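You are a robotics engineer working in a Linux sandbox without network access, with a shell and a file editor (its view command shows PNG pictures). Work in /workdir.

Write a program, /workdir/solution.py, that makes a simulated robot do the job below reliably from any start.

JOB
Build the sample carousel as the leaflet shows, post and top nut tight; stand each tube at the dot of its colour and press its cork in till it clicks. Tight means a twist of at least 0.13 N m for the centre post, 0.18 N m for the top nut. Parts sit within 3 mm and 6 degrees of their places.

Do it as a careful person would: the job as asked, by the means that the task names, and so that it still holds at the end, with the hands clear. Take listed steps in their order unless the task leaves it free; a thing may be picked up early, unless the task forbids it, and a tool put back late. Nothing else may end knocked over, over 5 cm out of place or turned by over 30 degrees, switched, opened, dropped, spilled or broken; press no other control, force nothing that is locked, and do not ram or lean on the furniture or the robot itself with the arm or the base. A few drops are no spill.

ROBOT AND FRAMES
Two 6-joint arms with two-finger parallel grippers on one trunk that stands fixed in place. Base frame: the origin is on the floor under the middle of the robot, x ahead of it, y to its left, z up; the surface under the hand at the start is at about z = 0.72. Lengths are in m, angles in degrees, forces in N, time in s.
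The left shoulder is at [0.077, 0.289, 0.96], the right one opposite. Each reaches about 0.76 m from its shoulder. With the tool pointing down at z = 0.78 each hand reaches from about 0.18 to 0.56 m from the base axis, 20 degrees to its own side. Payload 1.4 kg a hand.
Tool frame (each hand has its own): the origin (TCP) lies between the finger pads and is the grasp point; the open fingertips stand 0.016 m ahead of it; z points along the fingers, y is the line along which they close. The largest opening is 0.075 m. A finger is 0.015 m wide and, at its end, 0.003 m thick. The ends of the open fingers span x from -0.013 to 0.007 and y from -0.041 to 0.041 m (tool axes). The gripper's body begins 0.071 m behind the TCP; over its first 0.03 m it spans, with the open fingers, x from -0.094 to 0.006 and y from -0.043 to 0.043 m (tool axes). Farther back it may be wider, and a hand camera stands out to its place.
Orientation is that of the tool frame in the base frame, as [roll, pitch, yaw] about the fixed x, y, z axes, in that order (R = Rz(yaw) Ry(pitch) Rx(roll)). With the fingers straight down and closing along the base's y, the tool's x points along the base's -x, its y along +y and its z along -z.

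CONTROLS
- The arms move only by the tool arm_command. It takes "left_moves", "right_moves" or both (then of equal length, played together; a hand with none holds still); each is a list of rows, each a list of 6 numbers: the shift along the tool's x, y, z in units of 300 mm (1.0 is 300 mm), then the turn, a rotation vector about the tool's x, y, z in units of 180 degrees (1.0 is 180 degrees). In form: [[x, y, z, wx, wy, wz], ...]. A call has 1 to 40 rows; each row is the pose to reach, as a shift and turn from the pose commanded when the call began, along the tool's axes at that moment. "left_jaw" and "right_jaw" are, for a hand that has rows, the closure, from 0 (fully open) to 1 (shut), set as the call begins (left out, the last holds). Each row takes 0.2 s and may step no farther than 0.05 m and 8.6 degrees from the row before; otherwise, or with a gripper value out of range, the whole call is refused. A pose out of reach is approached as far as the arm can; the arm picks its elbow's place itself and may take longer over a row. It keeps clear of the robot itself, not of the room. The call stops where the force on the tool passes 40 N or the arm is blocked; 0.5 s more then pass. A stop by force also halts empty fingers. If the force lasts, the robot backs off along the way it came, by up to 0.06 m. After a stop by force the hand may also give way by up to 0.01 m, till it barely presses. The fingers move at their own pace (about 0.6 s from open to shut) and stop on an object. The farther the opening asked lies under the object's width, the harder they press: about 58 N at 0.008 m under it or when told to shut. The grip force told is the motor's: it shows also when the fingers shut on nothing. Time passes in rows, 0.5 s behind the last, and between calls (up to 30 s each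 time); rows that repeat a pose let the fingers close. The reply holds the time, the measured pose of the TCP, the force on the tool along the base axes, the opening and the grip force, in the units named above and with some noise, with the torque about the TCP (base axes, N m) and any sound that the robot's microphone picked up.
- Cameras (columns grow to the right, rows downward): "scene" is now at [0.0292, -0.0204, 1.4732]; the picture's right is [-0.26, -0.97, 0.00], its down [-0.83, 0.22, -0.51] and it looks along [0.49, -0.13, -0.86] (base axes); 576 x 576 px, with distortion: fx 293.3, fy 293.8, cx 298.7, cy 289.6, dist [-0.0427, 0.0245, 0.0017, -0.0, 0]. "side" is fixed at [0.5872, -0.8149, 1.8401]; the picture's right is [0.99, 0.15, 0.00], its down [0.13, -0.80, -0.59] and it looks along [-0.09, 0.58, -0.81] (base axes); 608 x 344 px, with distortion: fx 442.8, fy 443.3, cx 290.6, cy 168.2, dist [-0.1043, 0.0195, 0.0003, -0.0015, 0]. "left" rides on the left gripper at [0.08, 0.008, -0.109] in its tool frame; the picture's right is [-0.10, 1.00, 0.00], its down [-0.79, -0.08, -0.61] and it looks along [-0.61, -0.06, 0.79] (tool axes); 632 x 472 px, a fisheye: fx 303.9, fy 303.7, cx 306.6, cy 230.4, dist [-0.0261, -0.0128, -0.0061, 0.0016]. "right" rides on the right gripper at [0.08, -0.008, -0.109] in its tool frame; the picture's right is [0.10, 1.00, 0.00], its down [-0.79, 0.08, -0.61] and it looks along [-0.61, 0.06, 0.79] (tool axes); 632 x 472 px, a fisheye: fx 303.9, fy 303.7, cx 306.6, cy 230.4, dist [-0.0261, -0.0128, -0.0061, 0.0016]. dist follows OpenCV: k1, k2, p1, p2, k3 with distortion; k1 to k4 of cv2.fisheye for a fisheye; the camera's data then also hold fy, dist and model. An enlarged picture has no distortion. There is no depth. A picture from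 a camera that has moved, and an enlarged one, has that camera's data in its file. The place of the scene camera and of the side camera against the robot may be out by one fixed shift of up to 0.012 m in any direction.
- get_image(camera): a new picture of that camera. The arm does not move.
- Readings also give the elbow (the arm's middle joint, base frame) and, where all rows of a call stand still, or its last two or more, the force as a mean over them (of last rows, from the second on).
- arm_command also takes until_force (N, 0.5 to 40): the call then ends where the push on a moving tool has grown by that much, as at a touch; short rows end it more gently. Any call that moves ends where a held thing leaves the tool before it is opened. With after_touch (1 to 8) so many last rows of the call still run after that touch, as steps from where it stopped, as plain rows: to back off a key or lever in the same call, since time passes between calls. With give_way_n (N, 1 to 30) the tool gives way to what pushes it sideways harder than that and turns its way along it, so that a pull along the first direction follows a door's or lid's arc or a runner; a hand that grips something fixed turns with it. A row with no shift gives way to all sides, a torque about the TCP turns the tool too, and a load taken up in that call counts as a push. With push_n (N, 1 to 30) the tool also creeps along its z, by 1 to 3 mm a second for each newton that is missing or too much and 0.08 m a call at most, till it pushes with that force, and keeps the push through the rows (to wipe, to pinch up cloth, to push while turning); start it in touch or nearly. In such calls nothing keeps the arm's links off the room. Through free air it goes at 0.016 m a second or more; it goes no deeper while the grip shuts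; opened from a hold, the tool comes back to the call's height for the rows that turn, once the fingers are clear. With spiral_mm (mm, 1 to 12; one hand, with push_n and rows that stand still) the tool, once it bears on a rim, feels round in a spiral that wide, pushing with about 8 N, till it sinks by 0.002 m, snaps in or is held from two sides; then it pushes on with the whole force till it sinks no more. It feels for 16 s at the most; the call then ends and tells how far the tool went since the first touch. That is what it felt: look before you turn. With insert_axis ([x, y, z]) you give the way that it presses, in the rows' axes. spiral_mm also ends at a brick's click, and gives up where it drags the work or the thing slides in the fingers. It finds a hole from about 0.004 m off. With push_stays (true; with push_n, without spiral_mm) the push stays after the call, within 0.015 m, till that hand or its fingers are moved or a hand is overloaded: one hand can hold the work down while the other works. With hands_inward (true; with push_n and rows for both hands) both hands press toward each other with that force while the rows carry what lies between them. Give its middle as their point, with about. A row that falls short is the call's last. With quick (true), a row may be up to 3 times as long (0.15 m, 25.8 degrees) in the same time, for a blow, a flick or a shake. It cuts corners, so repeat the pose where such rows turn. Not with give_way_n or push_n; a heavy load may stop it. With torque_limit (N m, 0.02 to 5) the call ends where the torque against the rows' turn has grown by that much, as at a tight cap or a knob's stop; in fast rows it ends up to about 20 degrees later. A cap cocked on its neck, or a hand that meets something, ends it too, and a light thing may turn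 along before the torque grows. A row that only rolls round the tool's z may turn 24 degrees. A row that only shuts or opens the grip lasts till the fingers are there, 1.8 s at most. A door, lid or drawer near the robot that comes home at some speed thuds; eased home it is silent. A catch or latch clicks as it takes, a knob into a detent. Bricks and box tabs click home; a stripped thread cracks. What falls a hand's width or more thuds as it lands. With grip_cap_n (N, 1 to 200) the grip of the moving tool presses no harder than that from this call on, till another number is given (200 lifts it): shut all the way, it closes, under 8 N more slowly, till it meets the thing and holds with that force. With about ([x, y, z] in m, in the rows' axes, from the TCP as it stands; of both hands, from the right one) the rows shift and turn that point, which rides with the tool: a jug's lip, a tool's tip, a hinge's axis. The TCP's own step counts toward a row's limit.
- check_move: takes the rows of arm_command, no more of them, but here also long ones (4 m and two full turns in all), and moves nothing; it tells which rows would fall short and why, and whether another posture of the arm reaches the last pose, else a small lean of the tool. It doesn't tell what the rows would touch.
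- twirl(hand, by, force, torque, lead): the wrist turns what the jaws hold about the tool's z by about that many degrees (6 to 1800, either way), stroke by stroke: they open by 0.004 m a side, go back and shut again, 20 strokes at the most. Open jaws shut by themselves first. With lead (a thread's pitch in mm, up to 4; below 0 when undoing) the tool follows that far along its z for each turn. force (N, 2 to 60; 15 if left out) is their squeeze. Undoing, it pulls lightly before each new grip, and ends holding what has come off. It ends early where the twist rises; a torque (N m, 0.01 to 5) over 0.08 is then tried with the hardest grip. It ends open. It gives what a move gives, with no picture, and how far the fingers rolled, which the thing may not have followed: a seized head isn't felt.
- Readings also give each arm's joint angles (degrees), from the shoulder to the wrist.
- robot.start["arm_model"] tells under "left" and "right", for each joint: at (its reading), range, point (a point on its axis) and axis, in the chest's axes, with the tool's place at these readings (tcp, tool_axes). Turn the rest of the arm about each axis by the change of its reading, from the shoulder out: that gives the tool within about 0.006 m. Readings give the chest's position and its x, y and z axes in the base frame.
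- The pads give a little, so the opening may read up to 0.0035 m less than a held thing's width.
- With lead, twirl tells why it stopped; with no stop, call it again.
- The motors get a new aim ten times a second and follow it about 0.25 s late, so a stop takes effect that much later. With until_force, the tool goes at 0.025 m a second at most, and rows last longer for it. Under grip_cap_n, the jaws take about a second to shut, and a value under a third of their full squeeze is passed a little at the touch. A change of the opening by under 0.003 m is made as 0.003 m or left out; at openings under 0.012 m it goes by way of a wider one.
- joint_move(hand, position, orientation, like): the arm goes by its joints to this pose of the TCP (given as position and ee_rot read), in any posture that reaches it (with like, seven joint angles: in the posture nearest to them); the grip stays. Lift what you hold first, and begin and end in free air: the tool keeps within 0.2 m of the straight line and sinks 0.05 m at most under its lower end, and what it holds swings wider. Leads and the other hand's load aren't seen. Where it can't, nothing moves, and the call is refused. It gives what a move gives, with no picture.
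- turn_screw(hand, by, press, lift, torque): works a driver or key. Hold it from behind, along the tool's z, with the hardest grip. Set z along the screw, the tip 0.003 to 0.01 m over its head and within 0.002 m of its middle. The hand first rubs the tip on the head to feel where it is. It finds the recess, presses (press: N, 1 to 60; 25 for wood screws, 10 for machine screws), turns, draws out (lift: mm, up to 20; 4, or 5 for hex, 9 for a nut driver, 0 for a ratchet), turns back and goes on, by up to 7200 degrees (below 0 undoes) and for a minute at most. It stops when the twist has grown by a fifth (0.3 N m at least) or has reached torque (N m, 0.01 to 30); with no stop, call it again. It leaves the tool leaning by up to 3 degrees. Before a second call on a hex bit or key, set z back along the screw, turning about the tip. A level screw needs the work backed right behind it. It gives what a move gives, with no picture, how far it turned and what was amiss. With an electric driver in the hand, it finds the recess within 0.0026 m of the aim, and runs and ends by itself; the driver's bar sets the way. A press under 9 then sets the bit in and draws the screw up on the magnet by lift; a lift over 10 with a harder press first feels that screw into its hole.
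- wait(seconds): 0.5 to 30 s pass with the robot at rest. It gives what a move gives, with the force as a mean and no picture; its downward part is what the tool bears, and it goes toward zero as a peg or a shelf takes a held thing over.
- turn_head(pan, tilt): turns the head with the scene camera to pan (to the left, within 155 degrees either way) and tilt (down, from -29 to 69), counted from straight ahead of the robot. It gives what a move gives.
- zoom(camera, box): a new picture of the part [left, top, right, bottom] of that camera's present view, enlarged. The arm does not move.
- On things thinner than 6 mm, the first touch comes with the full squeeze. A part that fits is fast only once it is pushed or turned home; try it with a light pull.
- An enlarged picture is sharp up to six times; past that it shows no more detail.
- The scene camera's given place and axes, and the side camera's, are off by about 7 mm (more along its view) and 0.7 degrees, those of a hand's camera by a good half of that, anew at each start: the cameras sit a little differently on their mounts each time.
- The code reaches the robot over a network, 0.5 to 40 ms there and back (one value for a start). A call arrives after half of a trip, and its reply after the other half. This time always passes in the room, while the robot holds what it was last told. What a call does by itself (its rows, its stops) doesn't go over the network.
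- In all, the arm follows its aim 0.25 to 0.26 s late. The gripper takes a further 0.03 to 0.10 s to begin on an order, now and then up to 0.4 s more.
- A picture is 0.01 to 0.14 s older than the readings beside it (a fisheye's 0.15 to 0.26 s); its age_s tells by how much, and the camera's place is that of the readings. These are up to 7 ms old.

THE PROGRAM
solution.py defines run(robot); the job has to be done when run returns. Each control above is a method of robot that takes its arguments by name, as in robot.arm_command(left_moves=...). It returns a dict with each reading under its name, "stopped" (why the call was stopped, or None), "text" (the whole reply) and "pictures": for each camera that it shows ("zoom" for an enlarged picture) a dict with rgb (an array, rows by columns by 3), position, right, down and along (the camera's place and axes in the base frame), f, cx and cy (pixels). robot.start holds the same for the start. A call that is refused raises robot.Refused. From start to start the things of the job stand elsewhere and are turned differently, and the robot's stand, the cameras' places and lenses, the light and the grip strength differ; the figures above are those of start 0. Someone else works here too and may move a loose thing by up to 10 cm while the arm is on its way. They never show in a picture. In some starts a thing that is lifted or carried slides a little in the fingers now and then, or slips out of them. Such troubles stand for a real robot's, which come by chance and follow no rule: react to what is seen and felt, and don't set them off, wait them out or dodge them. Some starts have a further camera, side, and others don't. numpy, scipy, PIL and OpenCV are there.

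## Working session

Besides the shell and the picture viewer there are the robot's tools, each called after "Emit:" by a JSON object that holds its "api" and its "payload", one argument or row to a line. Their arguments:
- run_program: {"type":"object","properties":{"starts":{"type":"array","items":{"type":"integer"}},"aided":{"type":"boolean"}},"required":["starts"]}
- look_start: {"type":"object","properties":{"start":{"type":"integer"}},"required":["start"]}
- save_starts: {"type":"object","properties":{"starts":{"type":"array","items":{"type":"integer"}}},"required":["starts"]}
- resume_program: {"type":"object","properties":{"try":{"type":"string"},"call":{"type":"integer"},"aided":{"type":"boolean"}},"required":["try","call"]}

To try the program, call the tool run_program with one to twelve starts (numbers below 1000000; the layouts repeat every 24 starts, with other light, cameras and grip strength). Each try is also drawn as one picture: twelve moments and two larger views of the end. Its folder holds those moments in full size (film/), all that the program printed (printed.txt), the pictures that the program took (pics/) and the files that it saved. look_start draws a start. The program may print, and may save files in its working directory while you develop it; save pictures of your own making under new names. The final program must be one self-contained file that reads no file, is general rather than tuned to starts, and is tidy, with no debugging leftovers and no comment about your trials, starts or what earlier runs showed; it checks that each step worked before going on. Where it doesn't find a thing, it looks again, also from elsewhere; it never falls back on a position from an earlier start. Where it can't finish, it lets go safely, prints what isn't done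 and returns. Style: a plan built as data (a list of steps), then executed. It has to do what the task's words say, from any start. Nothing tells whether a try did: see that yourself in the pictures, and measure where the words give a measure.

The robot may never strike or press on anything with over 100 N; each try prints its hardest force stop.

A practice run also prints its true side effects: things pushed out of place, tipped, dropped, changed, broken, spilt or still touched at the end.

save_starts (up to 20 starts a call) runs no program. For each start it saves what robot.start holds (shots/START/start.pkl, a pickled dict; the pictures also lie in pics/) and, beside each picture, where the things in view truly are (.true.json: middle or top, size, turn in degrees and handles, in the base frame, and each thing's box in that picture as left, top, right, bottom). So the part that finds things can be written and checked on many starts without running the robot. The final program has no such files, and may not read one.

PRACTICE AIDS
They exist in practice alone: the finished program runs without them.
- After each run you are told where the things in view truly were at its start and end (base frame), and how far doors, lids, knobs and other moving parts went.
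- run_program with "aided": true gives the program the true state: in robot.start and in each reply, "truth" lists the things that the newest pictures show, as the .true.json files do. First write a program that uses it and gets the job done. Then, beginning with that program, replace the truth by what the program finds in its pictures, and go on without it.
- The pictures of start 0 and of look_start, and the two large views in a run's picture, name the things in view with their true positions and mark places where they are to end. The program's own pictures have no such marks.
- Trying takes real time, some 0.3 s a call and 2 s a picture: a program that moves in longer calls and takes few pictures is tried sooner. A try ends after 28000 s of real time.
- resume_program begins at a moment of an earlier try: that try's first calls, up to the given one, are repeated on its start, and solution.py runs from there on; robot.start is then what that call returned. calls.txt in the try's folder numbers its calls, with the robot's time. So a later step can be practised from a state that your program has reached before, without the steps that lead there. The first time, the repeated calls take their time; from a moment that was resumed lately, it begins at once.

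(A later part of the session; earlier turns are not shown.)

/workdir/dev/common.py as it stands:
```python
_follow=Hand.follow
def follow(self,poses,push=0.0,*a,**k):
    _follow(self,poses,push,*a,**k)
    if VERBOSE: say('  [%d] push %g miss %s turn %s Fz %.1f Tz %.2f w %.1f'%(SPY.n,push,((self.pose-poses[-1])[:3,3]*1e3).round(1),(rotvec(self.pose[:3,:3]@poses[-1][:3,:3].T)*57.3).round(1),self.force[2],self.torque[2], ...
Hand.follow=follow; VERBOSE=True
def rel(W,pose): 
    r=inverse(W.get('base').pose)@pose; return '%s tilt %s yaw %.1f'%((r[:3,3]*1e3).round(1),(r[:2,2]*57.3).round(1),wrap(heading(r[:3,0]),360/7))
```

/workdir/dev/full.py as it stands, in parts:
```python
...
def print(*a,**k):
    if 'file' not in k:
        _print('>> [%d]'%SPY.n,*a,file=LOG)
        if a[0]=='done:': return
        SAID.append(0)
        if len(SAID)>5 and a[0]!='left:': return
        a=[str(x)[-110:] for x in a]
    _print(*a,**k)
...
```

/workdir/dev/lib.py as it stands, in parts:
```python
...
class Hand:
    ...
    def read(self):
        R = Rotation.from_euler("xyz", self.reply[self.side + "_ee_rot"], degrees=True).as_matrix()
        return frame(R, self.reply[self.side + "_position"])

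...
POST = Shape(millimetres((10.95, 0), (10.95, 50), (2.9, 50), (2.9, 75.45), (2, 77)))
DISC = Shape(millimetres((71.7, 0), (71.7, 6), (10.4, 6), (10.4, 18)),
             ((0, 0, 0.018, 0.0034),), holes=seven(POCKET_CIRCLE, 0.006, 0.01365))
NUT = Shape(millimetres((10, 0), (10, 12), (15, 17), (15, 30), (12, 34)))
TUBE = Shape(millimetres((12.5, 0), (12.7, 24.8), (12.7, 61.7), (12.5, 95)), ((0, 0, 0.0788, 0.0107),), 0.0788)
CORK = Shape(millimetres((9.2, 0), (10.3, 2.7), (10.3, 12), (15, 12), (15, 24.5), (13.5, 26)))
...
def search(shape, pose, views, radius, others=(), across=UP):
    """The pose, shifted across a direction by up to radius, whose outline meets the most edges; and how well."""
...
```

Emit:
{"api": "run_program", "payload": {
  "starts": [110,111,112,113,114,115,116,117,118,119,120,121]
}}

```text
start 110: the program ran to its end; ended at 1398 s after 924 calls; force stops 0; side effects: none; picture: runs/033_start110/film.png
truly, at the start (base frame, m): carousel base middle [0.475, 0.0, 0.736], turned -90.0 degrees; tube disc middle [0.452, -0.308, 0.729], turned -101.0 degrees; mint tube middle [0.511, 0.201, 0.771], turned -91.0 degrees; chamomile tube middle [0.397, 0.25, 0.767], turned 162.0 degrees; hibiscus tube middle [0.512, 0.251, 0.771], turned -91.0 degrees; lavender tube middle [0.369, 0.335, 0.767], turned 144.0 degrees; marigold tube middle [0.49, 0.358, 0.767], turned 106.0 degrees; cornflower tube middle [0.51, 0.151, 0.771], turned -91.0 degrees; rose tube middle [0.382, 0.163, 0.767], turned 150.0 degrees; centre post middle [0.492, -0.145, 0.731], turned 145.0 degrees; top nut middle [0.406, -0.157, 0.737], turned 174.0 degrees; cork middle [0.302, 0.204, 0.733], turned -122.0 degrees; cork middle [0.325, 0.147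, 0.733], turned -77.0 degrees; cork middle [0.322, 0.065, 0.733], turned -74.0 degrees; cork middle [0.336, -0.028, 0.733], turned -83.0 degrees; cork middle [0.347, -0.093, 0.733], turned -14.0 degrees
truly, at the end (base frame, m): carousel base middle [0.467, -0.002, 0.736], turned -99.0 degrees; tube disc middle [0.467, -0.002, 0.799], turned -99.0 degrees; mint tube middle [0.416, 0.006, 0.777], turned -110.0 degrees; chamomile tube middle [0.429, -0.037, 0.777], turned 123.0 degrees; hibiscus tube middle [0.471, -0.054, 0.777], turned -138.0 degrees; lavender tube middle [0.51, -0.031, 0.777], turned 72.0 degrees; marigold tube middle [0.517, 0.013, 0.777], turned 19.0 degrees; cornflower tube middle [0.486, 0.046, 0.777], turned -110.0 degrees; rose tube middle [0.442, 0.044, 0.777], turned 138.0 degrees; centre post middle [0.467, -0.002, 0.779], turned 174.0 degrees; top nut middle [0.467, -0.002, 0.825], turned 138.0 degrees; cork middle [0.517, 0.013, 0.826], turned -81.0 degrees; cork middle [0.486, 0.046, 0.826], turned -80.0 degrees; cork middle [0.442, 0.044, 0.826], turned -68.0 degrees; cork middle [0.429, -0.037, 0.826], turned -140.0 degrees; cork middle [0.416, 0.006, 0.826], turned -10.0 degrees
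left: 0

start 111: the program ran to its end; ended at 1561 s after 1003 calls; force stops 0; side effects: none; picture: runs/033_start111/film.png
truly, at the start (base frame, m): carousel base middle [0.525, -0.05, 0.736], turned -90.0 degrees; tube disc middle [0.516, -0.366, 0.729], turned -75.0 degrees; mint tube middle [0.579, 0.155, 0.771], turned -95.0 degrees; chamomile tube middle [0.41, 0.116, 0.767], turned 153.0 degrees; hibiscus tube middle [0.584, 0.204, 0.771], turned -95.0 degrees; lavender tube middle [0.55, 0.378, 0.767], turned 152.0 degrees; marigold tube middle [0.523, 0.324, 0.767], turned 87.0 degrees; cornflower tube middle [0.575, 0.105, 0.771], turned -95.0 degrees; rose tube middle [0.521, 0.135, 0.771], turned -95.0 degrees; centre post middle [0.566, -0.207, 0.758], turned -77.0 degrees; top nut middle [0.504, -0.215, 0.737], turned -99.0 degrees; cork middle [0.447, 0.237, 0.733], turned -34.0 degrees; cork middle [0.448, 0.175, 0.733], turned -71.0 degrees; cork middle [0.397, 0.042, 0.733], turned -179.0 degrees; cork middle [0.384, -0.05, 0.733], turned -154.0 degrees; cork middle [0.353, -0.129, 0.733], turned -79.0 degrees
truly, at the end (base frame, m): carousel base middle [0.525, -0.053, 0.736], turned -93.0 degrees; tube disc middle [0.526, -0.054, 0.799], turned -41.0 degrees; mint tube middle [0.473, -0.051, 0.777], turned -106.0 degrees; chamomile tube middle [0.491, -0.092, 0.777], turned 130.0 degrees; hibiscus tube middle [0.534, -0.105, 0.777], turned -134.0 degrees; lavender tube middle [0.571, -0.078, 0.777], turned 84.0 degrees; marigold tube middle [0.573, -0.033, 0.777], turned 20.0 degrees; cornflower tube middle [0.538, -0.003, 0.777], turned -97.0 degrees; rose tube middle [0.495, -0.011, 0.777], turned -122.0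 degrees; centre post middle [0.525, -0.053, 0.779], turned -57.0 degrees; top nut middle [0.525, -0.053, 0.825], turned 12.0 degrees; cork middle [0.573, -0.033, 0.826], turned -68.0 degrees; cork middle [0.571, -0.078, 0.826], turned -86.0 degrees; cork middle [0.473, -0.051, 0.826], turned 129.0 degrees; cork middle [0.491, -0.092, 0.826], turned -169.0 degrees; cork middle [0.534, -0.105, 0.826], turned -87.0 degrees
trouble with 'set the top nut on the post': the nut is not seen where it should be
left: 0

start 112: the program ran to its end; ended at 1630 s after 1031 calls; force stops 0; side effects: none; picture: runs/033_start112/film.png
truly, at the start (base frame, m): carousel base middle [0.477, 0.018, 0.736], turned -135.0 degrees; tube disc middle [0.25, -0.19, 0.729], turned -120.0 degrees; mint tube middle [0.648, 0.132, 0.771], turned -144.0 degrees; chamomile tube middle [0.635, 0.192, 0.771], turned -144.0 degrees; hibiscus tube middle [0.688, 0.162, 0.771], turned -144.0 degrees; lavender tube middle [0.711, 0.311, 0.767], turned -40.0 degrees; marigold tube middle [0.68, 0.382, 0.767], turned -101.0 degrees; cornflower tube middle [0.607, 0.103, 0.771], turned -144.0 degrees; rose tube middle [0.532, 0.235, 0.767], turned -69.0 degrees; centre post middle [0.367, -0.083, 0.731], turned -21.0 degrees; top nut middle [0.314, -0.023, 0.737], turned -154.0 degrees; cork middle [0.551, 0.296, 0.733], turned 126.0 degrees; cork middle [0.447, 0.181, 0.733], turned 103.0 degrees; cork middle [0.392, 0.209, 0.733], turned -82.0 degrees; cork middle [0.368, 0.115, 0.733], turned -166.0 degrees; cork middle [0.323, 0.05, 0.733], turned 60.0 degrees
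truly, at the end (base frame, m): carousel base middle [0.478, 0.019, 0.736], turned -138.0 degrees; tube disc middle [0.478, 0.019, 0.799], turned -35.0 degrees; mint tube middle [0.443, 0.057, 0.777], turned -159.0 degrees; chamomile tube middle [0.426, 0.016, 0.777], turned -169.0 degrees; hibiscus tube middle [0.448, -0.024, 0.777], turned 105.0 degrees; lavender tube middle [0.493, -0.031, 0.777], turned 122.0 degrees; marigold tube middle [0.526, 0.0, 0.777], turned -128.0 degrees; cornflower tube middle [0.523, 0.044, 0.777], turned 179.0 degrees; rose tube middle [0.486, 0.07, 0.777], turned -84.0 degrees; centre post middle [0.478, 0.019, 0.779], turned 96.0 degrees; top nut middle [0.478, 0.019, 0.825], turned -174.0 degrees; cork middle [0.526, 0.0, 0.826], turned 86.0 degrees; cork middle [0.448, -0.024, 0.826], turned 89.0 degrees; cork middle [0.486, 0.07, 0.826], turned -92.0 degrees; cork middle [0.443, 0.057, 0.826], turned 136.0 degrees; cork middle [0.426, 0.016, 0.826], turned 58.0 degrees
trouble with 'stand the post on the base's stud': the fingers missed the post
left: 0

start 113: the program ran to its end; ended at 1539 s after 975 calls; force stops 0; side effects: none; picture: runs/033_start113/film.png
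truly, at the start (base frame, m): carousel base middle [0.477, -0.124, 0.736], turned -135.0 degrees; tube disc middle [0.249, -0.329, 0.729], turned -148.0 degrees; mint tube middle [0.671, -0.045, 0.767], turned 46.0 degrees; chamomile tube middle [0.579, 0.115, 0.767], turned -58.0 degrees; hibiscus tube middle [0.688, 0.033, 0.771], turned -135.0 degrees; lavender tube middle [0.611, 0.214, 0.767], turned -133.0 degrees; marigold tube middle [0.755, 0.146, 0.767], turned -124.0 degrees; cornflower tube middle [0.617, -0.037, 0.771], turned -135.0 degrees; rose tube middle [0.595, 0.02, 0.771], turned -135.0 degrees; centre post middle [0.412, -0.257, 0.731], turned -97.0 degrees; top nut middle [0.44, 0.096, 0.737], turned 96.0 degrees; cork middle [0.497, 0.121, 0.733], turned -27.0 degrees; cork middle [0.506, 0.035, 0.733], turned 138.0 degrees; cork middle [0.421, 0.039, 0.733], turned -128.0 degrees; cork middle [0.369, 0.013, 0.733], turned 87.0 degrees; cork middle [0.335, -0.163, 0.733], turned 99.0 degrees
truly, at the end (base frame, m): carousel base middle [0.466, -0.127, 0.736], turned -140.0 degrees; tube disc middle [0.466, -0.127, 0.799], turned 117.0 degrees; mint tube middle [0.433, -0.088, 0.777], turned -38.0 degrees; chamomile tube middle [0.414, -0.128, 0.777], turned -92.0 degrees; hibiscus tube middle [0.436, -0.168, 0.777], turned -174.0 degrees; lavender tube middle [0.479, -0.177, 0.777], turned 100.0 degrees; marigold tube middle [0.514, -0.148, 0.777], turned 94.0 degrees; cornflower tube middle [0.513, -0.103, 0.777], turned -129.0 degrees; rose tube middle [0.476, -0.075, 0.777], turned -142.0 degrees; centre post middle [0.466, -0.127, 0.779], turned -9.0 degrees; top nut middle [0.466, -0.127, 0.825], turned 44.0 degrees; cork middle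 [0.513, -0.103, 0.826], turned -50.0 degrees; cork middle [0.433, -0.088, 0.826], turned 136.0 degrees; cork middle [0.476, -0.075, 0.826], turned -174.0 degrees; cork middle [0.479, -0.177, 0.826], turned 95.0 degrees; cork middle [0.414, -0.128, 0.826], turned 133.0 degrees
hand: stopped in row 31 (right hand): the held thing left the tool; the commanded pose is now the measured one
left: 0

start 114: the program ran to its end; ended at 1589 s after 1021 calls; force stops 0; side effects: none; picture: runs/033_start114/film.png
truly, at the start (base frame, m): carousel base middle [0.477, -0.124, 0.736], turned -135.0 degrees; tube disc middle [0.27, -0.329, 0.729], turned -121.0 degrees; mint tube middle [0.696, -0.018, 0.767], turned -119.0 degrees; chamomile tube middle [0.631, 0.055, 0.771], turned -135.0 degrees; hibiscus tube middle [0.688, 0.033, 0.771], turned -135.0 degrees; lavender tube middle [0.557, 0.118, 0.767], turned -92.0 degrees; marigold tube middle [0.77, 0.154, 0.767], turned 147.0 degrees; cornflower tube middle [0.622, -0.089, 0.767], turned -148.0 degrees; rose tube middle [0.595, 0.02, 0.771], turned -135.0 degrees; centre post middle [0.421, -0.242, 0.758], turned -140.0 degrees; top nut middle [0.35, -0.219, 0.737], turned -149.0 degrees; cork middle [0.505, 0.159, 0.733], turned 165.0 degrees; cork middle [0.501, 0.038, 0.733], turned 81.0 degrees; cork middle [0.429, 0.03, 0.733], turned -121.0 degrees; cork middle [0.381, 0.0, 0.733], turned 1.0 degrees; cork middle [0.299, -0.066, 0.733], turned -158.0 degrees
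truly, at the end (base frame, m): carousel base middle [0.48, -0.124, 0.736], turned -138.0 degrees; tube disc middle [0.48, -0.124, 0.799], turned 171.0 degrees; mint tube middle [0.446, -0.085, 0.777], turned -167.0 degrees; chamomile tube middle [0.428, -0.128, 0.777], turned -159.0 degrees; hibiscus tube middle [0.451, -0.167, 0.777], turned -171.0 degrees; lavender tube middle [0.495, -0.173, 0.777], turned 134.0 degrees; marigold tube middle [0.528, -0.142, 0.777], turned 67.0 degrees; cornflower tube middle [0.526, -0.098, 0.777], turned 137.0 degrees; rose tube middle [0.489, -0.073, 0.777], turned -151.0 degrees; centre post middle [0.48, -0.124, 0.779], turned 172.0 degrees; top nut middle [0.48, -0.124, 0.825], turned -173.0 degrees; cork middle [0.526, -0.098, 0.826], turned 141.0 degrees; cork middle [0.446, -0.085, 0.826], turned 84.0 degrees; cork middle [0.451, -0.167, 0.826], turned -153.0 degrees; cork middle [0.428, -0.128, 0.826], turned 1.0 degrees; cork middle [0.489, -0.073, 0.826], turned 159.0 degrees
trouble with 'slide the disc onto the post': the disc is not seen where it should be
left: 0

start 115: the program ran to its end; ended at 673 s after 415 calls; force stops 6, the hardest at 47 N; side effects: sc disc is still touched; sc knob is still touched; picture: runs/033_start115/film.png
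truly, at the start (base frame, m): carousel base middle [0.474, -0.04, 0.736], turned -135.0 degrees; tube disc middle [0.257, -0.249, 0.729], turned -144.0 degrees; mint tube middle [0.653, 0.069, 0.771], turned -135.0 degrees; chamomile tube middle [0.588, 0.23, 0.767], turned -129.0 degrees; hibiscus tube middle [0.688, 0.104, 0.771], turned -135.0 degrees; lavender tube middle [0.642, 0.311, 0.767], turned -32.0 degrees; marigold tube middle [0.739, 0.218, 0.767], turned -131.0 degrees; cornflower tube middle [0.617, 0.033, 0.771], turned -135.0 degrees; rose tube middle [0.549, 0.188, 0.767], turned -8.0 degrees; centre post middle [0.369, -0.113, 0.731], turned -38.0 degrees; top nut middle [0.399, -0.181, 0.737], turned -13.0 degrees; cork middle [0.478, 0.2, 0.733], turned -134.0 degrees; cork middle [0.449, 0.114, 0.733], turned -170.0 degrees; cork middle [0.527, 0.121, 0.733], turned -77.0 degrees; cork middle [0.358, 0.068, 0.733], turned -140.0 degrees; cork middle [0.332, -0.006, 0.733], turned -130.0 degrees
truly, at the end (base frame, m): carousel base middle [0.232, -0.283, 0.736], turned -45.0 degrees; tube disc middle [0.232, -0.282, 0.8], turned -132.0 degrees; mint tube middle [0.653, 0.069, 0.771], turned -135.0 degrees; chamomile tube middle [0.588, 0.23, 0.767], turned -129.0 degrees; hibiscus tube middle [0.688, 0.104, 0.771], turned -135.0 degrees; lavender tube middle [0.642, 0.311, 0.767], turned -32.0 degrees; marigold tube middle [0.739, 0.218, 0.767], turned -131.0 degrees; cornflower tube middle [0.617, 0.033, 0.771], turned -135.0 degrees; rose tube middle [0.549, 0.188, 0.767], turned -8.0 degrees; centre post middle [0.232, -0.282, 0.779], turned 149.0 degrees; top nut middle [0.232, -0.282, 0.831], turned 46.0 degrees; cork middle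 [0.478, 0.2, 0.733], turned -134.0 degrees; cork middle [0.449, 0.114, 0.733], turned -170.0 degrees; cork middle [0.527, 0.121, 0.733], turned -77.0 degrees; cork middle [0.358, 0.068, 0.733], turned -140.0 degrees; cork middle [0.332, -0.006, 0.733], turned -130.0 degrees
trouble with 'set the top nut on the post': the nut does not go in
ol passed its limit at 44 N (the readings are from after the stop); the commanded pose is now the measured one
ol passed its limit at 45 N (the readings are from after the stop); the commanded pose is now the measured one
ol passed its limit at 44 N (the readings are from after the stop); the commanded pose is now the measured one
ol passed its limit at 47 N (the readings are from after the stop); the commanded pose is now the measured one
left: crash and: stopped in row 25 (right hand): the held thing left the tool; the commanded pose is now the measured one

start 116: the program ran to its end; ended at 1495 s after 959 calls; force stops 0; side effects: none; picture: runs/033_start116/film.png
truly, at the start (base frame, m): carousel base middle [0.518, -0.023, 0.736], turned -94.0 degrees; tube disc middle [0.508, -0.348, 0.729], turned -110.0 degrees; mint tube middle [0.563, 0.16, 0.771], turned -90.0 degrees; chamomile tube middle [0.409, 0.22, 0.767], turned -61.0 degrees; hibiscus tube middle [0.563, 0.21, 0.771], turned -90.0 degrees; lavender tube middle [0.446, 0.327, 0.767], turned 31.0 degrees; marigold tube middle [0.54, 0.334, 0.767], turned 114.0 degrees; cornflower tube middle [0.563, 0.11, 0.771], turned -90.0 degrees; rose tube middle [0.458, 0.166, 0.767], turned 8.0 degrees; centre post middle [0.371, -0.174, 0.731], turned 112.0 degrees; top nut middle [0.513, -0.216, 0.737], turned -65.0 degrees; cork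 middle [0.378, 0.145, 0.733], turned 171.0 degrees; cork middle [0.373, 0.088, 0.733], turned -110.0 degrees; cork middle [0.444, 0.116, 0.733], turned -102.0 degrees; cork middle [0.369, -0.009, 0.733], turned 12.0 degrees; cork middle [0.341, -0.076, 0.733], turned -78.0 degrees
truly, at the end (base frame, m): carousel base middle [0.535, -0.021, 0.736], turned -95.0 degrees; tube disc middle [0.534, -0.022, 0.799], turned -95.0 degrees; mint tube middle [0.483, -0.016, 0.777], turned -106.0 degrees; chamomile tube middle [0.498, -0.058, 0.777], turned -84.0 degrees; hibiscus tube middle [0.542, -0.073, 0.777], turned -145.0 degrees; lavender tube middle [0.579, -0.048, 0.777], turned -43.0 degrees; marigold tube middle [0.583, -0.004, 0.777], turned 48.0 degrees; cornflower tube middle [0.551, 0.028, 0.777], turned -90.0 degrees; rose tube middle [0.506, 0.022, 0.777], turned 4.0 degrees; centre post middle [0.535, -0.021, 0.779], turned 77.0 degrees; top nut middle [0.535, -0.021, 0.825], turned -80.0 degrees; cork middle [0.579, -0.048, 0.826], turned 162.0 degrees; cork middle [0.542, -0.073, 0.826], turned -137.0 degrees; cork middle [0.498, -0.058, 0.826], turned -109.0 degrees; cork middle [0.506, 0.022, 0.826], turned 27.0 degrees; cork middle [0.551, 0.028, 0.826], turned -44.0 degrees
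left: 0

start 117: the program ran to its end; ended at 1595 s after 1005 calls; force stops 0; side effects: none; picture: runs/033_start117/film.png
truly, at the start (base frame, m): carousel base middle [0.525, -0.05, 0.736], turned -90.0 degrees; tube disc middle [0.498, -0.327, 0.729], turned -95.0 degrees; mint tube middle [0.563, 0.16, 0.771], turned -90.0 degrees; chamomile tube middle [0.507, 0.185, 0.771], turned -90.0 degrees; hibiscus tube middle [0.563, 0.21, 0.771], turned -90.0 degrees; lavender tube middle [0.443, 0.235, 0.767], turned -81.0 degrees; marigold tube middle [0.537, 0.346, 0.767], turned -22.0 degrees; cornflower tube middle [0.529, 0.073, 0.767], turned -36.0 degrees; rose tube middle [0.36, 0.081, 0.767], turned -34.0 degrees; centre post middle [0.462, -0.185, 0.731], turned -96.0 degrees; top nut middle [0.59, -0.218, 0.737], turned -175.0 degrees; cork middle [0.375, 0.222, 0.733], turned 159.0 degrees; cork middle [0.412, 0.122, 0.733], turned 8.0 degrees; cork middle [0.347, 0.001, 0.733], turned 21.0 degrees; cork middle [0.395, -0.052, 0.733], turned -92.0 degrees; cork middle [0.377, -0.132, 0.733], turned -140.0 degrees
truly, at the end (base frame, m): carousel base middle [0.541, -0.051, 0.736], turned -89.0 degrees; tube disc middle [0.541, -0.051, 0.799], turned -38.0 degrees; mint tube middle [0.49, -0.052, 0.777], turned -99.0 degrees; chamomile tube middle [0.509, -0.091, 0.777], turned -99.0 degrees; hibiscus tube middle [0.554, -0.101, 0.777], turned -98.0 degrees; lavender tube middle [0.588, -0.073, 0.777], turned -140.0 degrees; marigold tube middle [0.588, -0.027, 0.777], turned -125.0 degrees; cornflower tube middle [0.552, 0.001, 0.777], turned -25.0 degrees; rose tube middle [0.508, -0.011, 0.777], turned -24.0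 degrees; centre post middle [0.541, -0.051, 0.779], turned -165.0 degrees; top nut middle [0.541, -0.051, 0.825], turned 177.0 degrees; cork middle [0.588, -0.027, 0.826], turned 123.0 degrees; cork middle [0.554, -0.101, 0.826], turned -21.0 degrees; cork middle [0.508, -0.011, 0.826], turned 1.0 degrees; cork middle [0.509, -0.091, 0.826], turned -83.0 degrees; cork middle [0.49, -0.052, 0.826], turned -143.0 degrees
trouble with 'stand the post on the base's stud': the post has slipped out of the fingers
left: 0

start 118: the program ran to its end; ended at 1664 s after 1080 calls; force stops 0; side effects: none; picture: runs/033_start118/film.png
truly, at the start (base frame, m): carousel base middle [0.525, -0.05, 0.736], turned -90.0 degrees; tube disc middle [0.529, -0.352, 0.729], turned -101.0 degrees; mint tube middle [0.544, 0.133, 0.771], turned -94.0 degrees; chamomile tube middle [0.49, 0.162, 0.771], turned -94.0 degrees; hibiscus tube middle [0.547, 0.183, 0.771], turned -94.0 degrees; lavender tube middle [0.385, 0.327, 0.767], turned 152.0 degrees; marigold tube middle [0.554, 0.322, 0.767], turned 124.0 degrees; cornflower tube middle [0.54, 0.084, 0.771], turned -94.0 degrees; rose tube middle [0.486, 0.112, 0.771], turned -94.0 degrees; centre post middle [0.511, -0.193, 0.731], turned 144.0 degrees; top nut middle [0.442, -0.206, 0.737], turned -148.0 degrees; cork middle [0.424, 0.197, 0.733], turned 49.0 degrees; cork middle [0.405, 0.128, 0.733], turned 117.0 degrees; cork middle [0.388, 0.023, 0.733], turned -96.0 degrees; cork middle [0.332, -0.16, 0.733], turned 133.0 degrees; cork middle [0.387, -0.067, 0.733], turned -1.0 degrees
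truly, at the end (base frame, m): carousel base middle [0.542, -0.049, 0.736], turned -110.0 degrees; tube disc middle [0.541, -0.049, 0.799], turned -110.0 degrees; mint tube middle [0.492, -0.032, 0.777], turned -113.0 degrees; chamomile tube middle [0.498, -0.076, 0.777], turned -121.0 degrees; hibiscus tube middle [0.536, -0.101, 0.777], turned -119.0 degrees; lavender tube middle [0.578, -0.086, 0.777], turned 82.0 degrees; marigold tube middle [0.593, -0.043, 0.777], turned 36.0 degrees; cornflower tube middle [0.57, -0.004, 0.777], turned -143.0 degrees; rose tube middle [0.525, 0.001, 0.777], turned -118.0 degrees; centre post middle [0.542, -0.049, 0.779], turned 92.0 degrees; top nut middle [0.542, -0.049, 0.825], turned 171.0 degrees; cork middle [0.593, -0.043, 0.826], turned 22.0 degrees; cork middle [0.525, 0.001, 0.826], turned 94.0 degrees; cork middle [0.492, -0.032, 0.826], turned -117.0 degrees; cork middle [0.578, -0.086, 0.826], turned 92.0 degrees; cork middle [0.498, -0.076, 0.826], turned -62.0 degrees
trouble with 'stand the blue tube at its dot': no free way for the left hand
left: 0

start 119: the program ran to its end; ended at 1568 s after 1031 calls; force stops 0; side effects: none; picture: runs/033_start119/film.png
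truly, at the start (base frame, m): carousel base middle [0.477, -0.124, 0.736], turned -135.0 degrees; tube disc middle [0.288, -0.313, 0.729], turned -149.0 degrees; mint tube middle [0.645, 0.0, 0.771], turned -136.0 degrees; chamomile tube middle [0.554, 0.169, 0.767], turned -108.0 degrees; hibiscus tube middle [0.681, 0.034, 0.771], turned -136.0 degrees; lavender tube middle [0.649, 0.215, 0.767], turned 35.0 degrees; marigold tube middle [0.78, 0.128, 0.767], turned -84.0 degrees; cornflower tube middle [0.609, -0.035, 0.771], turned -136.0 degrees; rose tube middle [0.47, 0.072, 0.767], turned 139.0 degrees; centre post middle [0.372, -0.041, 0.731], turned -46.0 degrees; top nut middle [0.384, -0.222, 0.737], turned -33.0 degrees; cork middle [0.581, 0.119, 0.733], turned -126.0 degrees; cork middle [0.433, 0.105, 0.733], turned -137.0 degrees; cork middle [0.415, -0.006, 0.733], turned -110.0 degrees; cork middle [0.348, 0.021, 0.733], turned 75.0 degrees; cork middle [0.329, -0.064, 0.733], turned -156.0 degrees
truly, at the end (base frame, m): carousel base middle [0.476, -0.127, 0.736], turned -138.0 degrees; tube disc middle [0.476, -0.127, 0.799], turned -85.0 degrees; mint tube middle [0.44, -0.088, 0.777], turned -169.0 degrees; chamomile tube middle [0.424, -0.131, 0.777], turned -148.0 degrees; hibiscus tube middle [0.446, -0.17, 0.777], turned 166.0 degrees; lavender tube middle [0.49, -0.177, 0.778], turned -96.0 degrees; marigold tube middle [0.524, -0.147, 0.778], turned 144.0 degrees; cornflower tube middle [0.521, -0.102, 0.777], turned -96.0 degrees; rose tube middle [0.484, -0.076, 0.777], turned 147.0 degrees; centre post middle [0.476, -0.127, 0.779], turned -164.0 degrees; top nut middle [0.476, -0.127, 0.825], turned -15.0 degrees; cork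 middle [0.524, -0.147, 0.826], turned 39.0 degrees; cork middle [0.484, -0.076, 0.826], turned 177.0 degrees; cork middle [0.424, -0.131, 0.826], turned -124.0 degrees; cork middle [0.49, -0.177, 0.826], turned 28.0 degrees; cork middle [0.446, -0.17, 0.826], turned 148.0 degrees
left: 0

start 120: the program ran to its end; ended at 1776 s after 1148 calls; force stops 0; side effects: none; picture: runs/033_start120/film.png
truly, at the start (base frame, m): carousel base middle [0.472, -0.131, 0.736], turned -135.0 degrees; tube disc middle [0.252, -0.338, 0.729], turned -111.0 degrees; mint tube middle [0.681, 0.015, 0.771], turned -135.0 degrees; chamomile tube middle [0.66, 0.073, 0.771], turned -135.0 degrees; hibiscus tube middle [0.717, 0.05, 0.771], turned -135.0 degrees; lavender tube middle [0.555, 0.161, 0.767], turned 76.0 degrees; marigold tube middle [0.762, 0.201, 0.767], turned -159.0 degrees; cornflower tube middle [0.646, -0.02, 0.771], turned -135.0 degrees; rose tube middle [0.598, 0.063, 0.768], turned 114.0 degrees; centre post middle [0.429, -0.287, 0.731], turned -93.0 degrees; top nut middle [0.368, -0.043, 0.737], turned 107.0 degrees; cork middle [0.584, 0.118, 0.733], turned -125.0 degrees; cork middle [0.514, 0.097, 0.733], turned 130.0 degrees; cork middle [0.515, 0.01, 0.733], turned -151.0 degrees; cork middle [0.402, 0.054, 0.733], turned -63.0 degrees; cork middle [0.36, -0.232, 0.733], turned -50.0 degrees
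truly, at the end (base frame, m): carousel base middle [0.464, -0.138, 0.736], turned -139.0 degrees; tube disc middle [0.464, -0.139, 0.799], turned -139.0 degrees; mint tube middle [0.43, -0.1, 0.777], turned -161.0 degrees; chamomile tube middle [0.413, -0.141, 0.777], turned 165.0 degrees; hibiscus tube middle [0.434, -0.18, 0.777], turned 144.0 degrees; lavender tube middle [0.477, -0.188, 0.777], turned -47.0 degrees; marigold tube middle [0.512, -0.159, 0.777], turned 58.0 degrees; cornflower tube middle [0.509, -0.114, 0.777], turned 165.0 degrees; rose tube middle [0.473, -0.087, 0.777], turned 90.0 degrees; centre post middle [0.464, -0.138, 0.779], turned -162.0 degrees; top nut middle [0.464, -0.138, 0.825], turned 60.0 degrees; cork middle [0.43, -0.1, 0.826], turned -159.0 degrees; cork middle [0.509, -0.114, 0.826], turned 105.0 degrees; cork middle [0.434, -0.18, 0.826], turned -169.0 degrees; cork middle [0.473, -0.087, 0.826], turned -109.0 degrees; cork middle [0.413, -0.141, 0.826], turned -24.0 degrees
trouble with 'press a cork into the blue tube': the cork is not seen where it should be
left: 0

start 121: the program ran to its end; ended at 1482 s after 936 calls; force stops 0; side effects: none; picture: runs/033_start121/film.png
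truly, at the start (base frame, m): carousel base middle [0.494, 0.028, 0.736], turned -46.0 degrees; tube disc middle [0.28, -0.166, 0.729], turned -117.0 degrees; mint tube middle [0.653, 0.139, 0.771], turned -135.0 degrees; chamomile tube middle [0.585, 0.276, 0.767], turned -91.0 degrees; hibiscus tube middle [0.735, 0.159, 0.767], turned -42.0 degrees; lavender tube middle [0.645, 0.263, 0.767], turned -138.0 degrees; marigold tube middle [0.796, 0.283, 0.767], turned 121.0 degrees; cornflower tube middle [0.617, 0.104, 0.771], turned -135.0 degrees; rose tube middle [0.533, 0.22, 0.767], turned -14.0 degrees; centre post middle [0.385, 0.111, 0.731], turned -112.0 degrees; top nut middle [0.393, -0.077, 0.737], turned 129.0 degrees; cork middle [0.529, 0.315, 0.733], turned -37.0 degrees; cork middle [0.459, 0.233, 0.733], turned -97.0 degrees; cork middle [0.423, 0.185, 0.733], turned -139.0 degrees; cork middle [0.344, 0.164, 0.733], turned -101.0 degrees; cork middle [0.311, 0.061, 0.733], turned -125.0 degrees
truly, at the end (base frame, m): carousel base middle [0.497, 0.029, 0.736], turned -48.0 degrees; tube disc middle [0.496, 0.029, 0.799], turned -151.0 degrees; mint tube middle [0.458, -0.006, 0.777], turned -174.0 degrees; chamomile tube middle [0.5, -0.023, 0.777], turned -156.0 degrees; hibiscus tube middle [0.539, -0.001, 0.777], turned 8.0 degrees; lavender tube middle [0.546, 0.043, 0.777], turned -140.0 degrees; marigold tube middle [0.517, 0.076, 0.777], turned 121.0 degrees; cornflower tube middle [0.472, 0.074, 0.777], turned -169.0 degrees; rose tube middle [0.445, 0.037, 0.777], turned -42.0 degrees; centre post middle [0.497, 0.029, 0.779], turned -37.0 degrees; top nut middle [0.497, 0.029, 0.825], turned 111.0 degrees; cork middle [0.539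, -0.001, 0.826], turned -68.0 degrees; cork middle [0.5, -0.023, 0.826], turned -105.0 degrees; cork middle [0.445, 0.037, 0.826], turned 180.0 degrees; cork middle [0.517, 0.076, 0.826], turned -101.0 degrees; cork middle [0.472, 0.074, 0.826], turned -108.0 degrees
left: 0
```

```bash
cd /workdir; grep -n "== set t" runs/033_start115/dev.log; awk '/== set t/{f=1} f' runs/033_start115/dev.log | cut -c1-190 | head -120
```

```text
240:== set t on the post: call 268, t 468, real 1003, cpu 92
== set t on the post: call 268, t 468, real 1003, cpu 92
 [268] pick nut at [ 408 -180  720] axis [0. 0. 1.]: right lean 24 az 329 mark 17
  [270] moved right to [ 406 -179  789] off 6.5 mm 0.7 deg F [-1. -1.  1.] w 40.6 cpu 0.2
  [271] fit NUT_recog 0.62 at [ 406.4 -179.7  718.4] moved [-1.5 -0.  -1.6 -0.1 -0.   0. ]
  [272] push 0 miss [-3.5 -0.4  1.1] turn [0.  0.3 0.1] Fz 1.0 Tz -0.01 w 40.6
  [273] push 0 miss [ 0.1 -0.8 -1.4] turn [ 0.   0.2 -0.1] Fz 1.7 Tz 0.02 w 40.6
  [274] push 0 miss [ 0.5  0.2 -1.8] turn [ 0.  -0.1  0.1] Fz -0.1 Tz 0.01 w 40.6
  [275] push 0 miss [ 0.3 -0.  -0.9] turn [ 0. -0. -0.] Fz -1.1 Tz -0.01 w 40.6
  [276] closed w 28.8 g 30
  [277] push 0 miss [-0.2 -0.5 -0.3] turn [-0.1 -0.   0.1] Fz -2.4 Tz -0.01 w 28.8
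  [279] fit NUT_load 0.55 at [ 405.5 -180.4  757.9] moved [-1.7  0.5  0.6 -0.5  0.1  0. ]
  [281] moved right to [480 -38 868] off 6.4 mm 0.7 deg F [-0. -0.  1.] w 28.8 cpu 0.2
  [282] fit NUT_load 0.54 at [479.8 -37.1 847.3] moved [-0.2  0.1  0.1 -0.   0.   0. ]
  [283] fit STACK_match 0.71 at [480.7 -37.2 719.1] moved [-0.7 -0.3 -0.4 -0.  -0.   0. ]
  [284] push 0 miss [ 0.  -0.4 -1.4] turn [0.  0.  0.2] Fz -0.1 Tz 0.00 w 28.8
 [284] work_in catch 0.0090 az -101
  [285] push 0 miss [-0.4  0.  -0.7] turn [-0.   0.1  0.2] Fz 0.8 Tz -0.02 w 28.8
  [286] push 2 miss [-0.5 -0.2  3.7] turn [-0.4  0.5  0.2] Fz 4.0 Tz 0.00 w 28.8
  [287] push 0 miss [ -2.3  -1.6 -12.9] turn [-1.   1.5  0.1] Fz -5.7 Tz 0.00 w 28.8
  [288] push 0 miss [ 0.2  0.9 -1.6] turn [-0.4  0.4  0. ] Fz -0.7 Tz 0.02 w 28.8
  [289] push 2 miss [-1.2  1.4  6.6] turn [-0.1  0.2  0.1] Fz 3.9 Tz 0.03 w 28.8
  [290] push 0 miss [-0.9  1.3 -3.4] turn [-0.2  0.8  0.1] Fz -0.9 Tz -0.02 w 28.8
  [291] push 0 miss [-1.7  1.7 -0.7] turn [-0.1  0.6 -0. ] Fz 0.7 Tz 0.04 w 28.8
  [292] push 2 miss [-3.4 -0.5  3.8] turn [-0.3  0.8  0.1] Fz 4.4 Tz -0.02 w 28.8
  [293] push 0 miss [-4.6 -0.8 -9.3] turn [-0.9  1.7  0.1] Fz -1.6 Tz 0.02 w 28.8
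  [294] push 0 miss [-1.2  0.  -6.5] turn [-0.3  0.9  0.1] Fz -0.4 Tz 0.00 w 28.8
  [296] moved right to [480 -38 867] off 0.4 mm 0.1 deg F [ 1.  1. -1.] w 28.8 cpu 0.0
  [297] fit NUT_load 0.53 at [481.2 -37.  840. ] moved [ 0.6 -0.5 -0.  -1.2 -1.6 -0. ]
  [298] fit STACK_match 0.62 at [476.1 -40.1 719. ] moved [ 1.2  5.3 -0.1 -0.   0.  -0.3]
  [299] push 0 miss [1.9 0.8 7.5] turn [ 0.4 -0.9  0.2] Fz 0.3 Tz 0.02 w 28.8
 [299] work_in catch 0.0090 az -101
  [300] push 0 miss [ 0.  -0.4 -0.8] turn [-0.2  0.3 -0. ] Fz 0.8 Tz 0.00 w 28.8
  [301] push 2 miss [-1.4 -1.9  4.2] turn [-0.4  0.3 -0.1] Fz 5.1 Tz -0.01 w 28.8
  [302] push 0 miss [-0.5 -0.2 -5.5] turn [-0.4  0.5 -0. ] Fz -1.2 Tz -0.01 w 28.8
  [303] push 0 miss [ 0.  -0.6  1. ] turn [-0.1  0.1 -0.1] Fz 1.3 Tz 0.03 w 28.8
  [304] push 2 miss [-2.  -1.9  6.9] turn [-0.4  0.3 -0.2] Fz 5.9 Tz 0.05 w 28.8
  [305] push 0 miss [-1.2 -1.4 -7.6] turn [-0.4  0.6 -0.2] Fz -1.5 Tz 0.02 w 28.8
  [306] push 0 miss [-0.6  0.5 -2.2] turn [-0.2  0.3 -0.3] Fz 0.5 Tz -0.04 w 28.8
  [307] push 2 miss [-0.8  0.   6.8] turn [ 0.1 -0.  -0.4] Fz 5.4 Tz -0.02 w 28.8
  [308] push 0 miss [-1.7 -0.4 -5.4] turn [-0.2  0.4 -0.3] Fz 0.4 Tz -0.01 w 28.8
  [309] push 0 miss [-1.4  1.  -1. ] turn [ 0.   0.1 -0.3] Fz 0.2 Tz 0.01 w 28.8
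  [310] push 2 miss [-2.5  0.   6.9] turn [-0.   0.1 -0.3] Fz 4.3 Tz -0.02 w 28.8
  [311] push 0 miss [-1.1 -0.  -4.4] turn [-0.4  0.4 -0.1] Fz -0.9 Tz -0.02 w 28.8
  [312] push 0 miss [-0.3 -1.3 -8.1] turn [-0.5  0.7 -0.3] Fz -0.7 Tz -0.03 w 28.8
  [314] moved right to [476 -41 867] off 2.1 mm 0.2 deg F [-0.  0. -0.] w 28.8 cpu 0.0
  [315] fit NUT_load 0.52 at [476.6 -40.7 842.1] moved [ 0.3 -0.2 -0.  -0.3 -0.7 -0. ]
  [316] fit STACK_match 0.69 at [474.4 -42.  719.2] moved [-0.2  2.5  0.1  0.3  0.  -0.1]
  [317] push 0 miss [0.5 0.9 5.7] turn [ 0.3 -0.4  0.1] Fz 0.1 Tz 0.02 w 28.8
 [317] work_in catch 0.0090 az -101
  [318] push 0 miss [-1.9 -0.1 -0.5] turn [-0.1  0.1  0.2] Fz 0.6 Tz 0.00 w 28.8
  [319] push 2 miss [-1.1 -1.   3.9] turn [-0.1  0.1  0.1] Fz 2.8 Tz -0.05 w 28.8
  [320] push 0 miss [ -3.7  -1.7 -12.1] turn [-0.8  1.3  0.2] Fz -1.9 Tz 0.00 w 28.8
  [321] push 0 miss [-2.4 -1.1 -3. ] turn [-0.4  0.5  0.1] Fz -1.3 Tz -0.01 w 28.8
  [322] push 2 miss [-2.6  0.3  6.8] turn [ 0.1 -0.2  0.2] Fz 4.8 Tz 0.01 w 28.8
  [323] push 0 miss [-2.1  0.1 -4.7] turn [-0.1  0.3  0. ] Fz -2.5 Tz 0.02 w 28.8
  [324] push 0 miss [-1.1  0.7  1. ] turn [ 0.2 -0.1  0.1] Fz 0.9 Tz 0.05 w 28.8
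  [325] push 2 miss [-2.6  0.5  6.8] turn [-0.1  0.1  0.2] Fz 5.2 Tz -0.01 w 28.8
  [326] push 0 miss [-2.4 -0.6 -7.5] turn [-0.1  0.5  0.1] Fz -0.6 Tz -0.02 w 28.8
  [327] push 0 miss [-0.9  0.9 -3.6] turn [-0.   0.3  0.1] Fz 1.1 Tz 0.01 w 28.8
  [328] push 2 miss [-1.1  0.7  6.9] turn [ 0.2 -0.1  0.1] Fz 5.1 Tz -0.02 w 28.8
  [329] push 0 miss [-2.   0.7 -4.2] turn [0.  0.3 0.1] Fz -0.7 Tz -0.02 w 28.8
  [330] push 0 miss [-1.9 -1.  -7.8] turn [-0.1  0.4  0.1] Fz -1.3 Tz 0.01 w 28.8
  [332] moved right to [474 -42 867] off 1.6 mm 0.4 deg F [-0. -0. -1.] w 28.8 cpu 0.0
  [333] fit NUT_load 0.54 at [472.9 -42.4 841.4] moved [ 0.4 -0.2  0.2 -0.8 -1.3 -0. ]
  [334] fit STACK_match 0.69 at [470.4 -43.7 719.1] moved [ 1.6  4.  -0.1  0.1  0.1  0.1]
  [335] push 0 miss [2.1 1.  8. ] turn [ 0.4 -0.6  0. ] Fz 0.0 Tz 0.00 w 28.8
 [335] work_in catch 0.0090 az -101
  [336] push 0 miss [-0.3  0.1 -0.5] turn [ 0.1 -0.2  0.1] Fz 0.7 Tz 0.02 w 28.8
  [337] push 2 miss [-1.1 -0.6  4.3] turn [-0.2 -0.  -0. ] Fz 5.6 Tz -0.01 w 28.8
  [338] push 0 miss [ -2.5  -2.1 -11.3] turn [-0.8  1.   0. ] Fz -0.5 Tz -0.02 w 28.8
  [339] push 0 miss [-1.9 -2.6 -4.2] turn [-0.7  0.8  0.1] Fz -1.2 Tz 0.04 w 28.8
  [340] push 2 miss [-2.4 -2.7  4.3] turn [-0.5  0.2  0.1] Fz 4.2 Tz 0.01 w 28.8
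  [341] push 0 miss [-0.6 -1.4 -5.4] turn [-0.5  0.4  0. ] Fz -0.9 Tz -0.02 w 28.8
  [342] push 0 miss [ 0.4  2.  -1.1] turn [-0.3 -0.3 -0.1] Fz 0.6 Tz 0.02 w 28.8
  [343] push 2 miss [0.1 0.9 7.1] turn [-0.1 -0.2 -0.1] Fz 4.9 Tz -0.04 w 28.8
  [344] push 0 miss [-1.1 -0.5 -6.8] turn [-0.6  0.4 -0.1] Fz -1.4 Tz -0.02 w 28.8
  [345] push 0 miss [-1.   0.9 -2.5] turn [-0.3  0.  -0.1] Fz 0.8 Tz 0.01 w 28.8
  [346] push 2 miss [-1.1  0.7  6.7] turn [ 0.1 -0.4 -0. ] Fz 6.7 Tz -0.02 w 28.8
  [347] push 0 miss [-2.1  0.3 -7.6] turn [-0.4  0.5  0.1] Fz -0.6 Tz -0.03 w 28.8
  [348] push 0 miss [-1.5 -0.6 -8.4] turn [-0.5  0.6  0.1] Fz -0.5 Tz 0.00 w 28.8
  [350] moved right to [471 -44 867] off 2.1 mm 0.2 deg F [ 2.  1. -0.] w 28.8 cpu 0.0
  [351] fit NUT_load 0.56 at [470.2 -43.6 841.9] moved [-0.1  0.2 -0.1  0.5  0.4 -0. ]
  [352] fit STACK_match 0.68 at [468.4 -45.5 719.5] moved [ 0.1  2.7  0.4  0.1 -0.2  0.1]
  [353] push 0 miss [0.5 1.1 0.4] turn [0.1 0.  0.2] Fz -0.6 Tz 0.00 w 28.8
 [353] work_in catch 0.0090 az -101
  [354] push 0 miss [ 0.  -0.4  1.7] turn [ 0.2 -0.2  0. ] Fz -0.7 Tz -0.02 w 28.8
  [355] push 2 miss [-1.  -1.2  3.7] turn [ 0.1 -0.1 -0.2] Fz 3.5 Tz -0.02 w 28.8
  [356] push 0 miss [-1.1  0.5 -0.6] turn [ 0.1 -0.1  0. ] Fz -0.7 Tz 0.04 w 28.8
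  [357] push 0 miss [0.  0.3 6. ] turn [ 0.4 -0.7 -0.2] Fz -0.1 Tz -0.01 w 28.8
  [358] push 2 miss [-1.5 -1.8  6.6] turn [ 0.3 -0.2 -0.2] Fz 5.4 Tz -0.03 w 28.8
  [359] push 0 miss [-1.2 -1.2 -1.9] turn [-0.1  0.3 -0.2] Fz -1.6 Tz -0.02 w 28.8
  [360] push 0 miss [ 1.1 -0.9  5. ] turn [ 0.3 -0.3 -0.1] Fz 1.1 Tz -0.01 w 28.8
  [361] push 2 miss [-1.  -1.2  6.9] turn [ 0.1 -0.2 -0.1] Fz 4.8 Tz 0.05 w 28.8
  [362] push 0 miss [-0.4 -2.7 -1.7] turn [-0.1  0.1 -0.1] Fz -0.5 Tz -0.03 w 28.8
  [363] push 0 miss [-0.3 -1.4  0.4] turn [-0.1  0.1 -0.2] Fz 0.3 Tz 0.00 w 28.8
  [364] push 2 miss [-2.1 -2.4  3.9] turn [ 0.  -0.2 -0.1] Fz 3.3 Tz -0.05 w 28.5
  [365] push 0 miss [ -6.3  -4.8 -11.6] turn [-1.   1.5 -0.1] Fz -5.5 Tz -0.04 w 28.5
  [366] push 0 miss [-10.   -5.2 -17.2] turn [-1.7  2.5 -0.1] Fz -5.9 Tz 0.01 w 28.5
== trouble: call 366, t 594, real 1206, cpu 96
>> [366] trouble with 'set the top nut on the post': the nut does not go in
 [366] withdraw left 0.0332
 [366] withdraw right 0.0285
 [367] set_aside 
  [368] push 0 miss [-1.4 -2.1 -4.9] turn [-0.3  0.5 -0.1] Fz -6.2 Tz -0.01 w 28.5
 [368] put_down at [ 346 -205  720] axis [0. 0. 1.] az 20
  [371 arm_command] !! {'stopped': 'stopped in row 12 (right hand): the force on the tool passed its limit at 44 N (the readings are from after the stop); the commanded pose is now the measu
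>> [371] trouble with 'set the top nut on the post': the right hand: stopped in row 12 (right hand): the force on the tool passed its limit at 44 N (the readings are from after the stop); th
 [371] withdraw left 0.0332
 [371] withdraw right 0.0257
 [372] set_aside 
  [373] push 0 miss [-0.3  0.3 -9.5] turn [-0.   0.1 -0. ] Fz -6.5 Tz 0.05 w 25.7
  [374] push 0 miss [-7.7 -2.4 -2.6] turn [-0.6  1.8  0. ] Fz -6.3 Tz 0.00 w 25.7
 [374] put_down at [ 292 -160  720] axis [0. 0. 1.] az 40
  [377 arm_command] !! {'stopped': 'stopped in row 3 (right hand): the force on the tool passed its limit at 45 N (the readings are from after the stop); the commanded pose is now the measur
>> [377] trouble with 'set the top nut on the post': the right hand: stopped in row 3 (right hand): the force on the tool passed its limit at 45 N (the readings are from after the stop); the
 [377] withdraw left 0.0332
 [377] withdraw right 0.0257
 [378] set_aside 
  [379] push 0 miss [-3.7 -2.1 -8.2] turn [-0.4  1.  -0. ] Fz -4.4 Tz -0.03 w 25.7
  [380] push 0 miss [-8.4 -2.9 -6.1] turn [-1.1  2.1  0. ] Fz -5.8 Tz 0.03 w 25.7
```

```bash
cd /workdir/dev && cat > t82.py <<'EOF'
"""heights reached at each probe, by part and catch"""
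import glob,re,sys,collections,numpy as np
H=collections.defaultdict(list)
for r in sorted(sum((glob.glob('/workdir/runs/%s_*'%a) for a in sys.argv[1:]),[])):
    try: L=open(r+'/dev.log').read().split('\n')
    except: continue
    c=None
    for l in L:
        m=re.search(r'work_in catch ([\d.]+)',l)
        if m: c=float(m[1])*1e3; continue
        m=re.search(r'push (\S+) miss \[(.*?)\]',l)
        if m and c and m[1]=='2': H[c].append(c-7+float(m[2].split()[2]))
        if 'fit' in l or 'let_go' in l: c=None
for c,v in sorted(H.items()):
    v=np.array(v); b=np.arange(c-10,c+4.1,.5); h=np.histogram(v.clip(b[0],b[-1]),b)[0]
    print('catch %.1f n=%d threshold %.1f'%(c,len(v),c-3.5)); print('   ',' '.join('%.1f:%d'%(x,n) for x,n in zip(b,h) if n))
EOF
python3 t82.py 028 029 030 032 033; grep -n "push" common.py | head
```

```text
catch 9.0 n=89 threshold 5.5
    3.5:2 4.0:10 4.5:19 5.0:19 5.5:8 6.0:3 6.5:2 7.0:3 7.5:6 8.0:6 8.5:10 9.0:1
catch 10.0 n=387 threshold 6.5
    0.0:218 0.5:33 1.0:20 1.5:12 2.0:16 2.5:11 3.0:11 3.5:5 4.0:4 4.5:4 5.0:6 5.5:5 6.0:3 6.5:10 7.0:7 7.5:11 8.0:8 8.5:2 9.0:1
catch 11.4 n=56 threshold 7.9
    1.4:9 1.9:16 2.4:15 2.9:9 3.4:4 9.4:1 9.9:2
catch 12.0 n=776 threshold 8.5
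    2.0:278 2.5:11 3.0:6 3.5:4 4.0:1 4.5:1 5.5:1 6.0:7 6.5:1 7.0:1 7.5:1 8.0:2 8.5:16 9.0:7 9.5:14 10.0:51 10.5:76 11.0:101 11.5:48 12.0:24 12.5:30 13.0:12 13.5:5 14.0:6 14.5:2 15.5:70
catch 27.0 n=217 threshold 23.5
    17.0:41 18.0:3 18.5:3 19.0:3 21.0:1 24.0:8 24.5:59 25.0:90 25.5:7 26.0:1 26.5:1
catch 66.6 n=516 threshold 63.1
    56.6:316 57.1:7 57.6:6 58.1:6 58.6:8 59.1:5 59.6:2 60.1:1 60.6:2 62.1:1 62.6:2 63.1:15 63.6:44 64.1:45 64.6:29 65.1:19 65.6:7 66.1:1
2:def follow(self,poses,push=0.0,*a,**k):
3:    _follow(self,poses,push,*a,**k)
4:    if VERBOSE: say('  [%d] push %g miss %s turn %s Fz %.1f Tz %.2f w %.1f'%(SPY.n,push,((self.pose-poses[-1])[:3,3]*1e3).round(1),(rotvec(self.pose[:3,:3]@poses[-1][:3,:3].T)*57.3).round(1),self.force[2],self.torque[2],self.opening*1e3))
```

```bash
cd /workdir/dev && cat > t83.py <<'EOF'
"""seen heights over the seat after working in"""
import glob,re,sys,collections,numpy as np
H=collections.defaultdict(list); SE=dict(NUT=88.6,POST=20.6,DISC=70.6,TUBE=10,CORK=93)
for r in sorted(sum((glob.glob('/workdir/runs/%s_*'%a) for a in sys.argv[1:]),[])):
    try: L=open(r+'/dev.log').read().split('\n')
    except: continue
    c=None
    for l in L:
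        m=re.search(r'work_in catch ([\d.]+)',l)
        if m: c=float(m[1])*1e3; continue
        m=re.search(r'push (\S+) miss \[(.*?)\]',l)
        if m and c and m[1]=='2': felt=c-7+float(m[2].split()[2])
        m=re.search(r'fit (\w+)_(\w+) (\S+) at \[(.*?)\]',l)
        if m:
            p=np.array(m[4].split(),float)
            if m[1]=='STACK': b=p
            elif m[2]=='on_ca' and c: 
                if float(m[3])>.25: H[m[1]].append((p[2]-b[2]-SE[m[1]],felt,r[14:]))
                c=None
            else: c=None
for k,v in H.items():
    a=np.array([x[0] for x in v]); print(k,len(a),np.percentile(a,[0,5,50,95,100]).round(1))
    if k=='NUT': print([(round(x[0],1),round(x[1],1)) for x in sorted(v)])
    else: print('  ',[(round(x[0],1),round(x[1],1),x[2]) for x in sorted(v)[-4:]])
EOF
python3 t83.py 028 029 030 032 033
```

```text
(no output)
```

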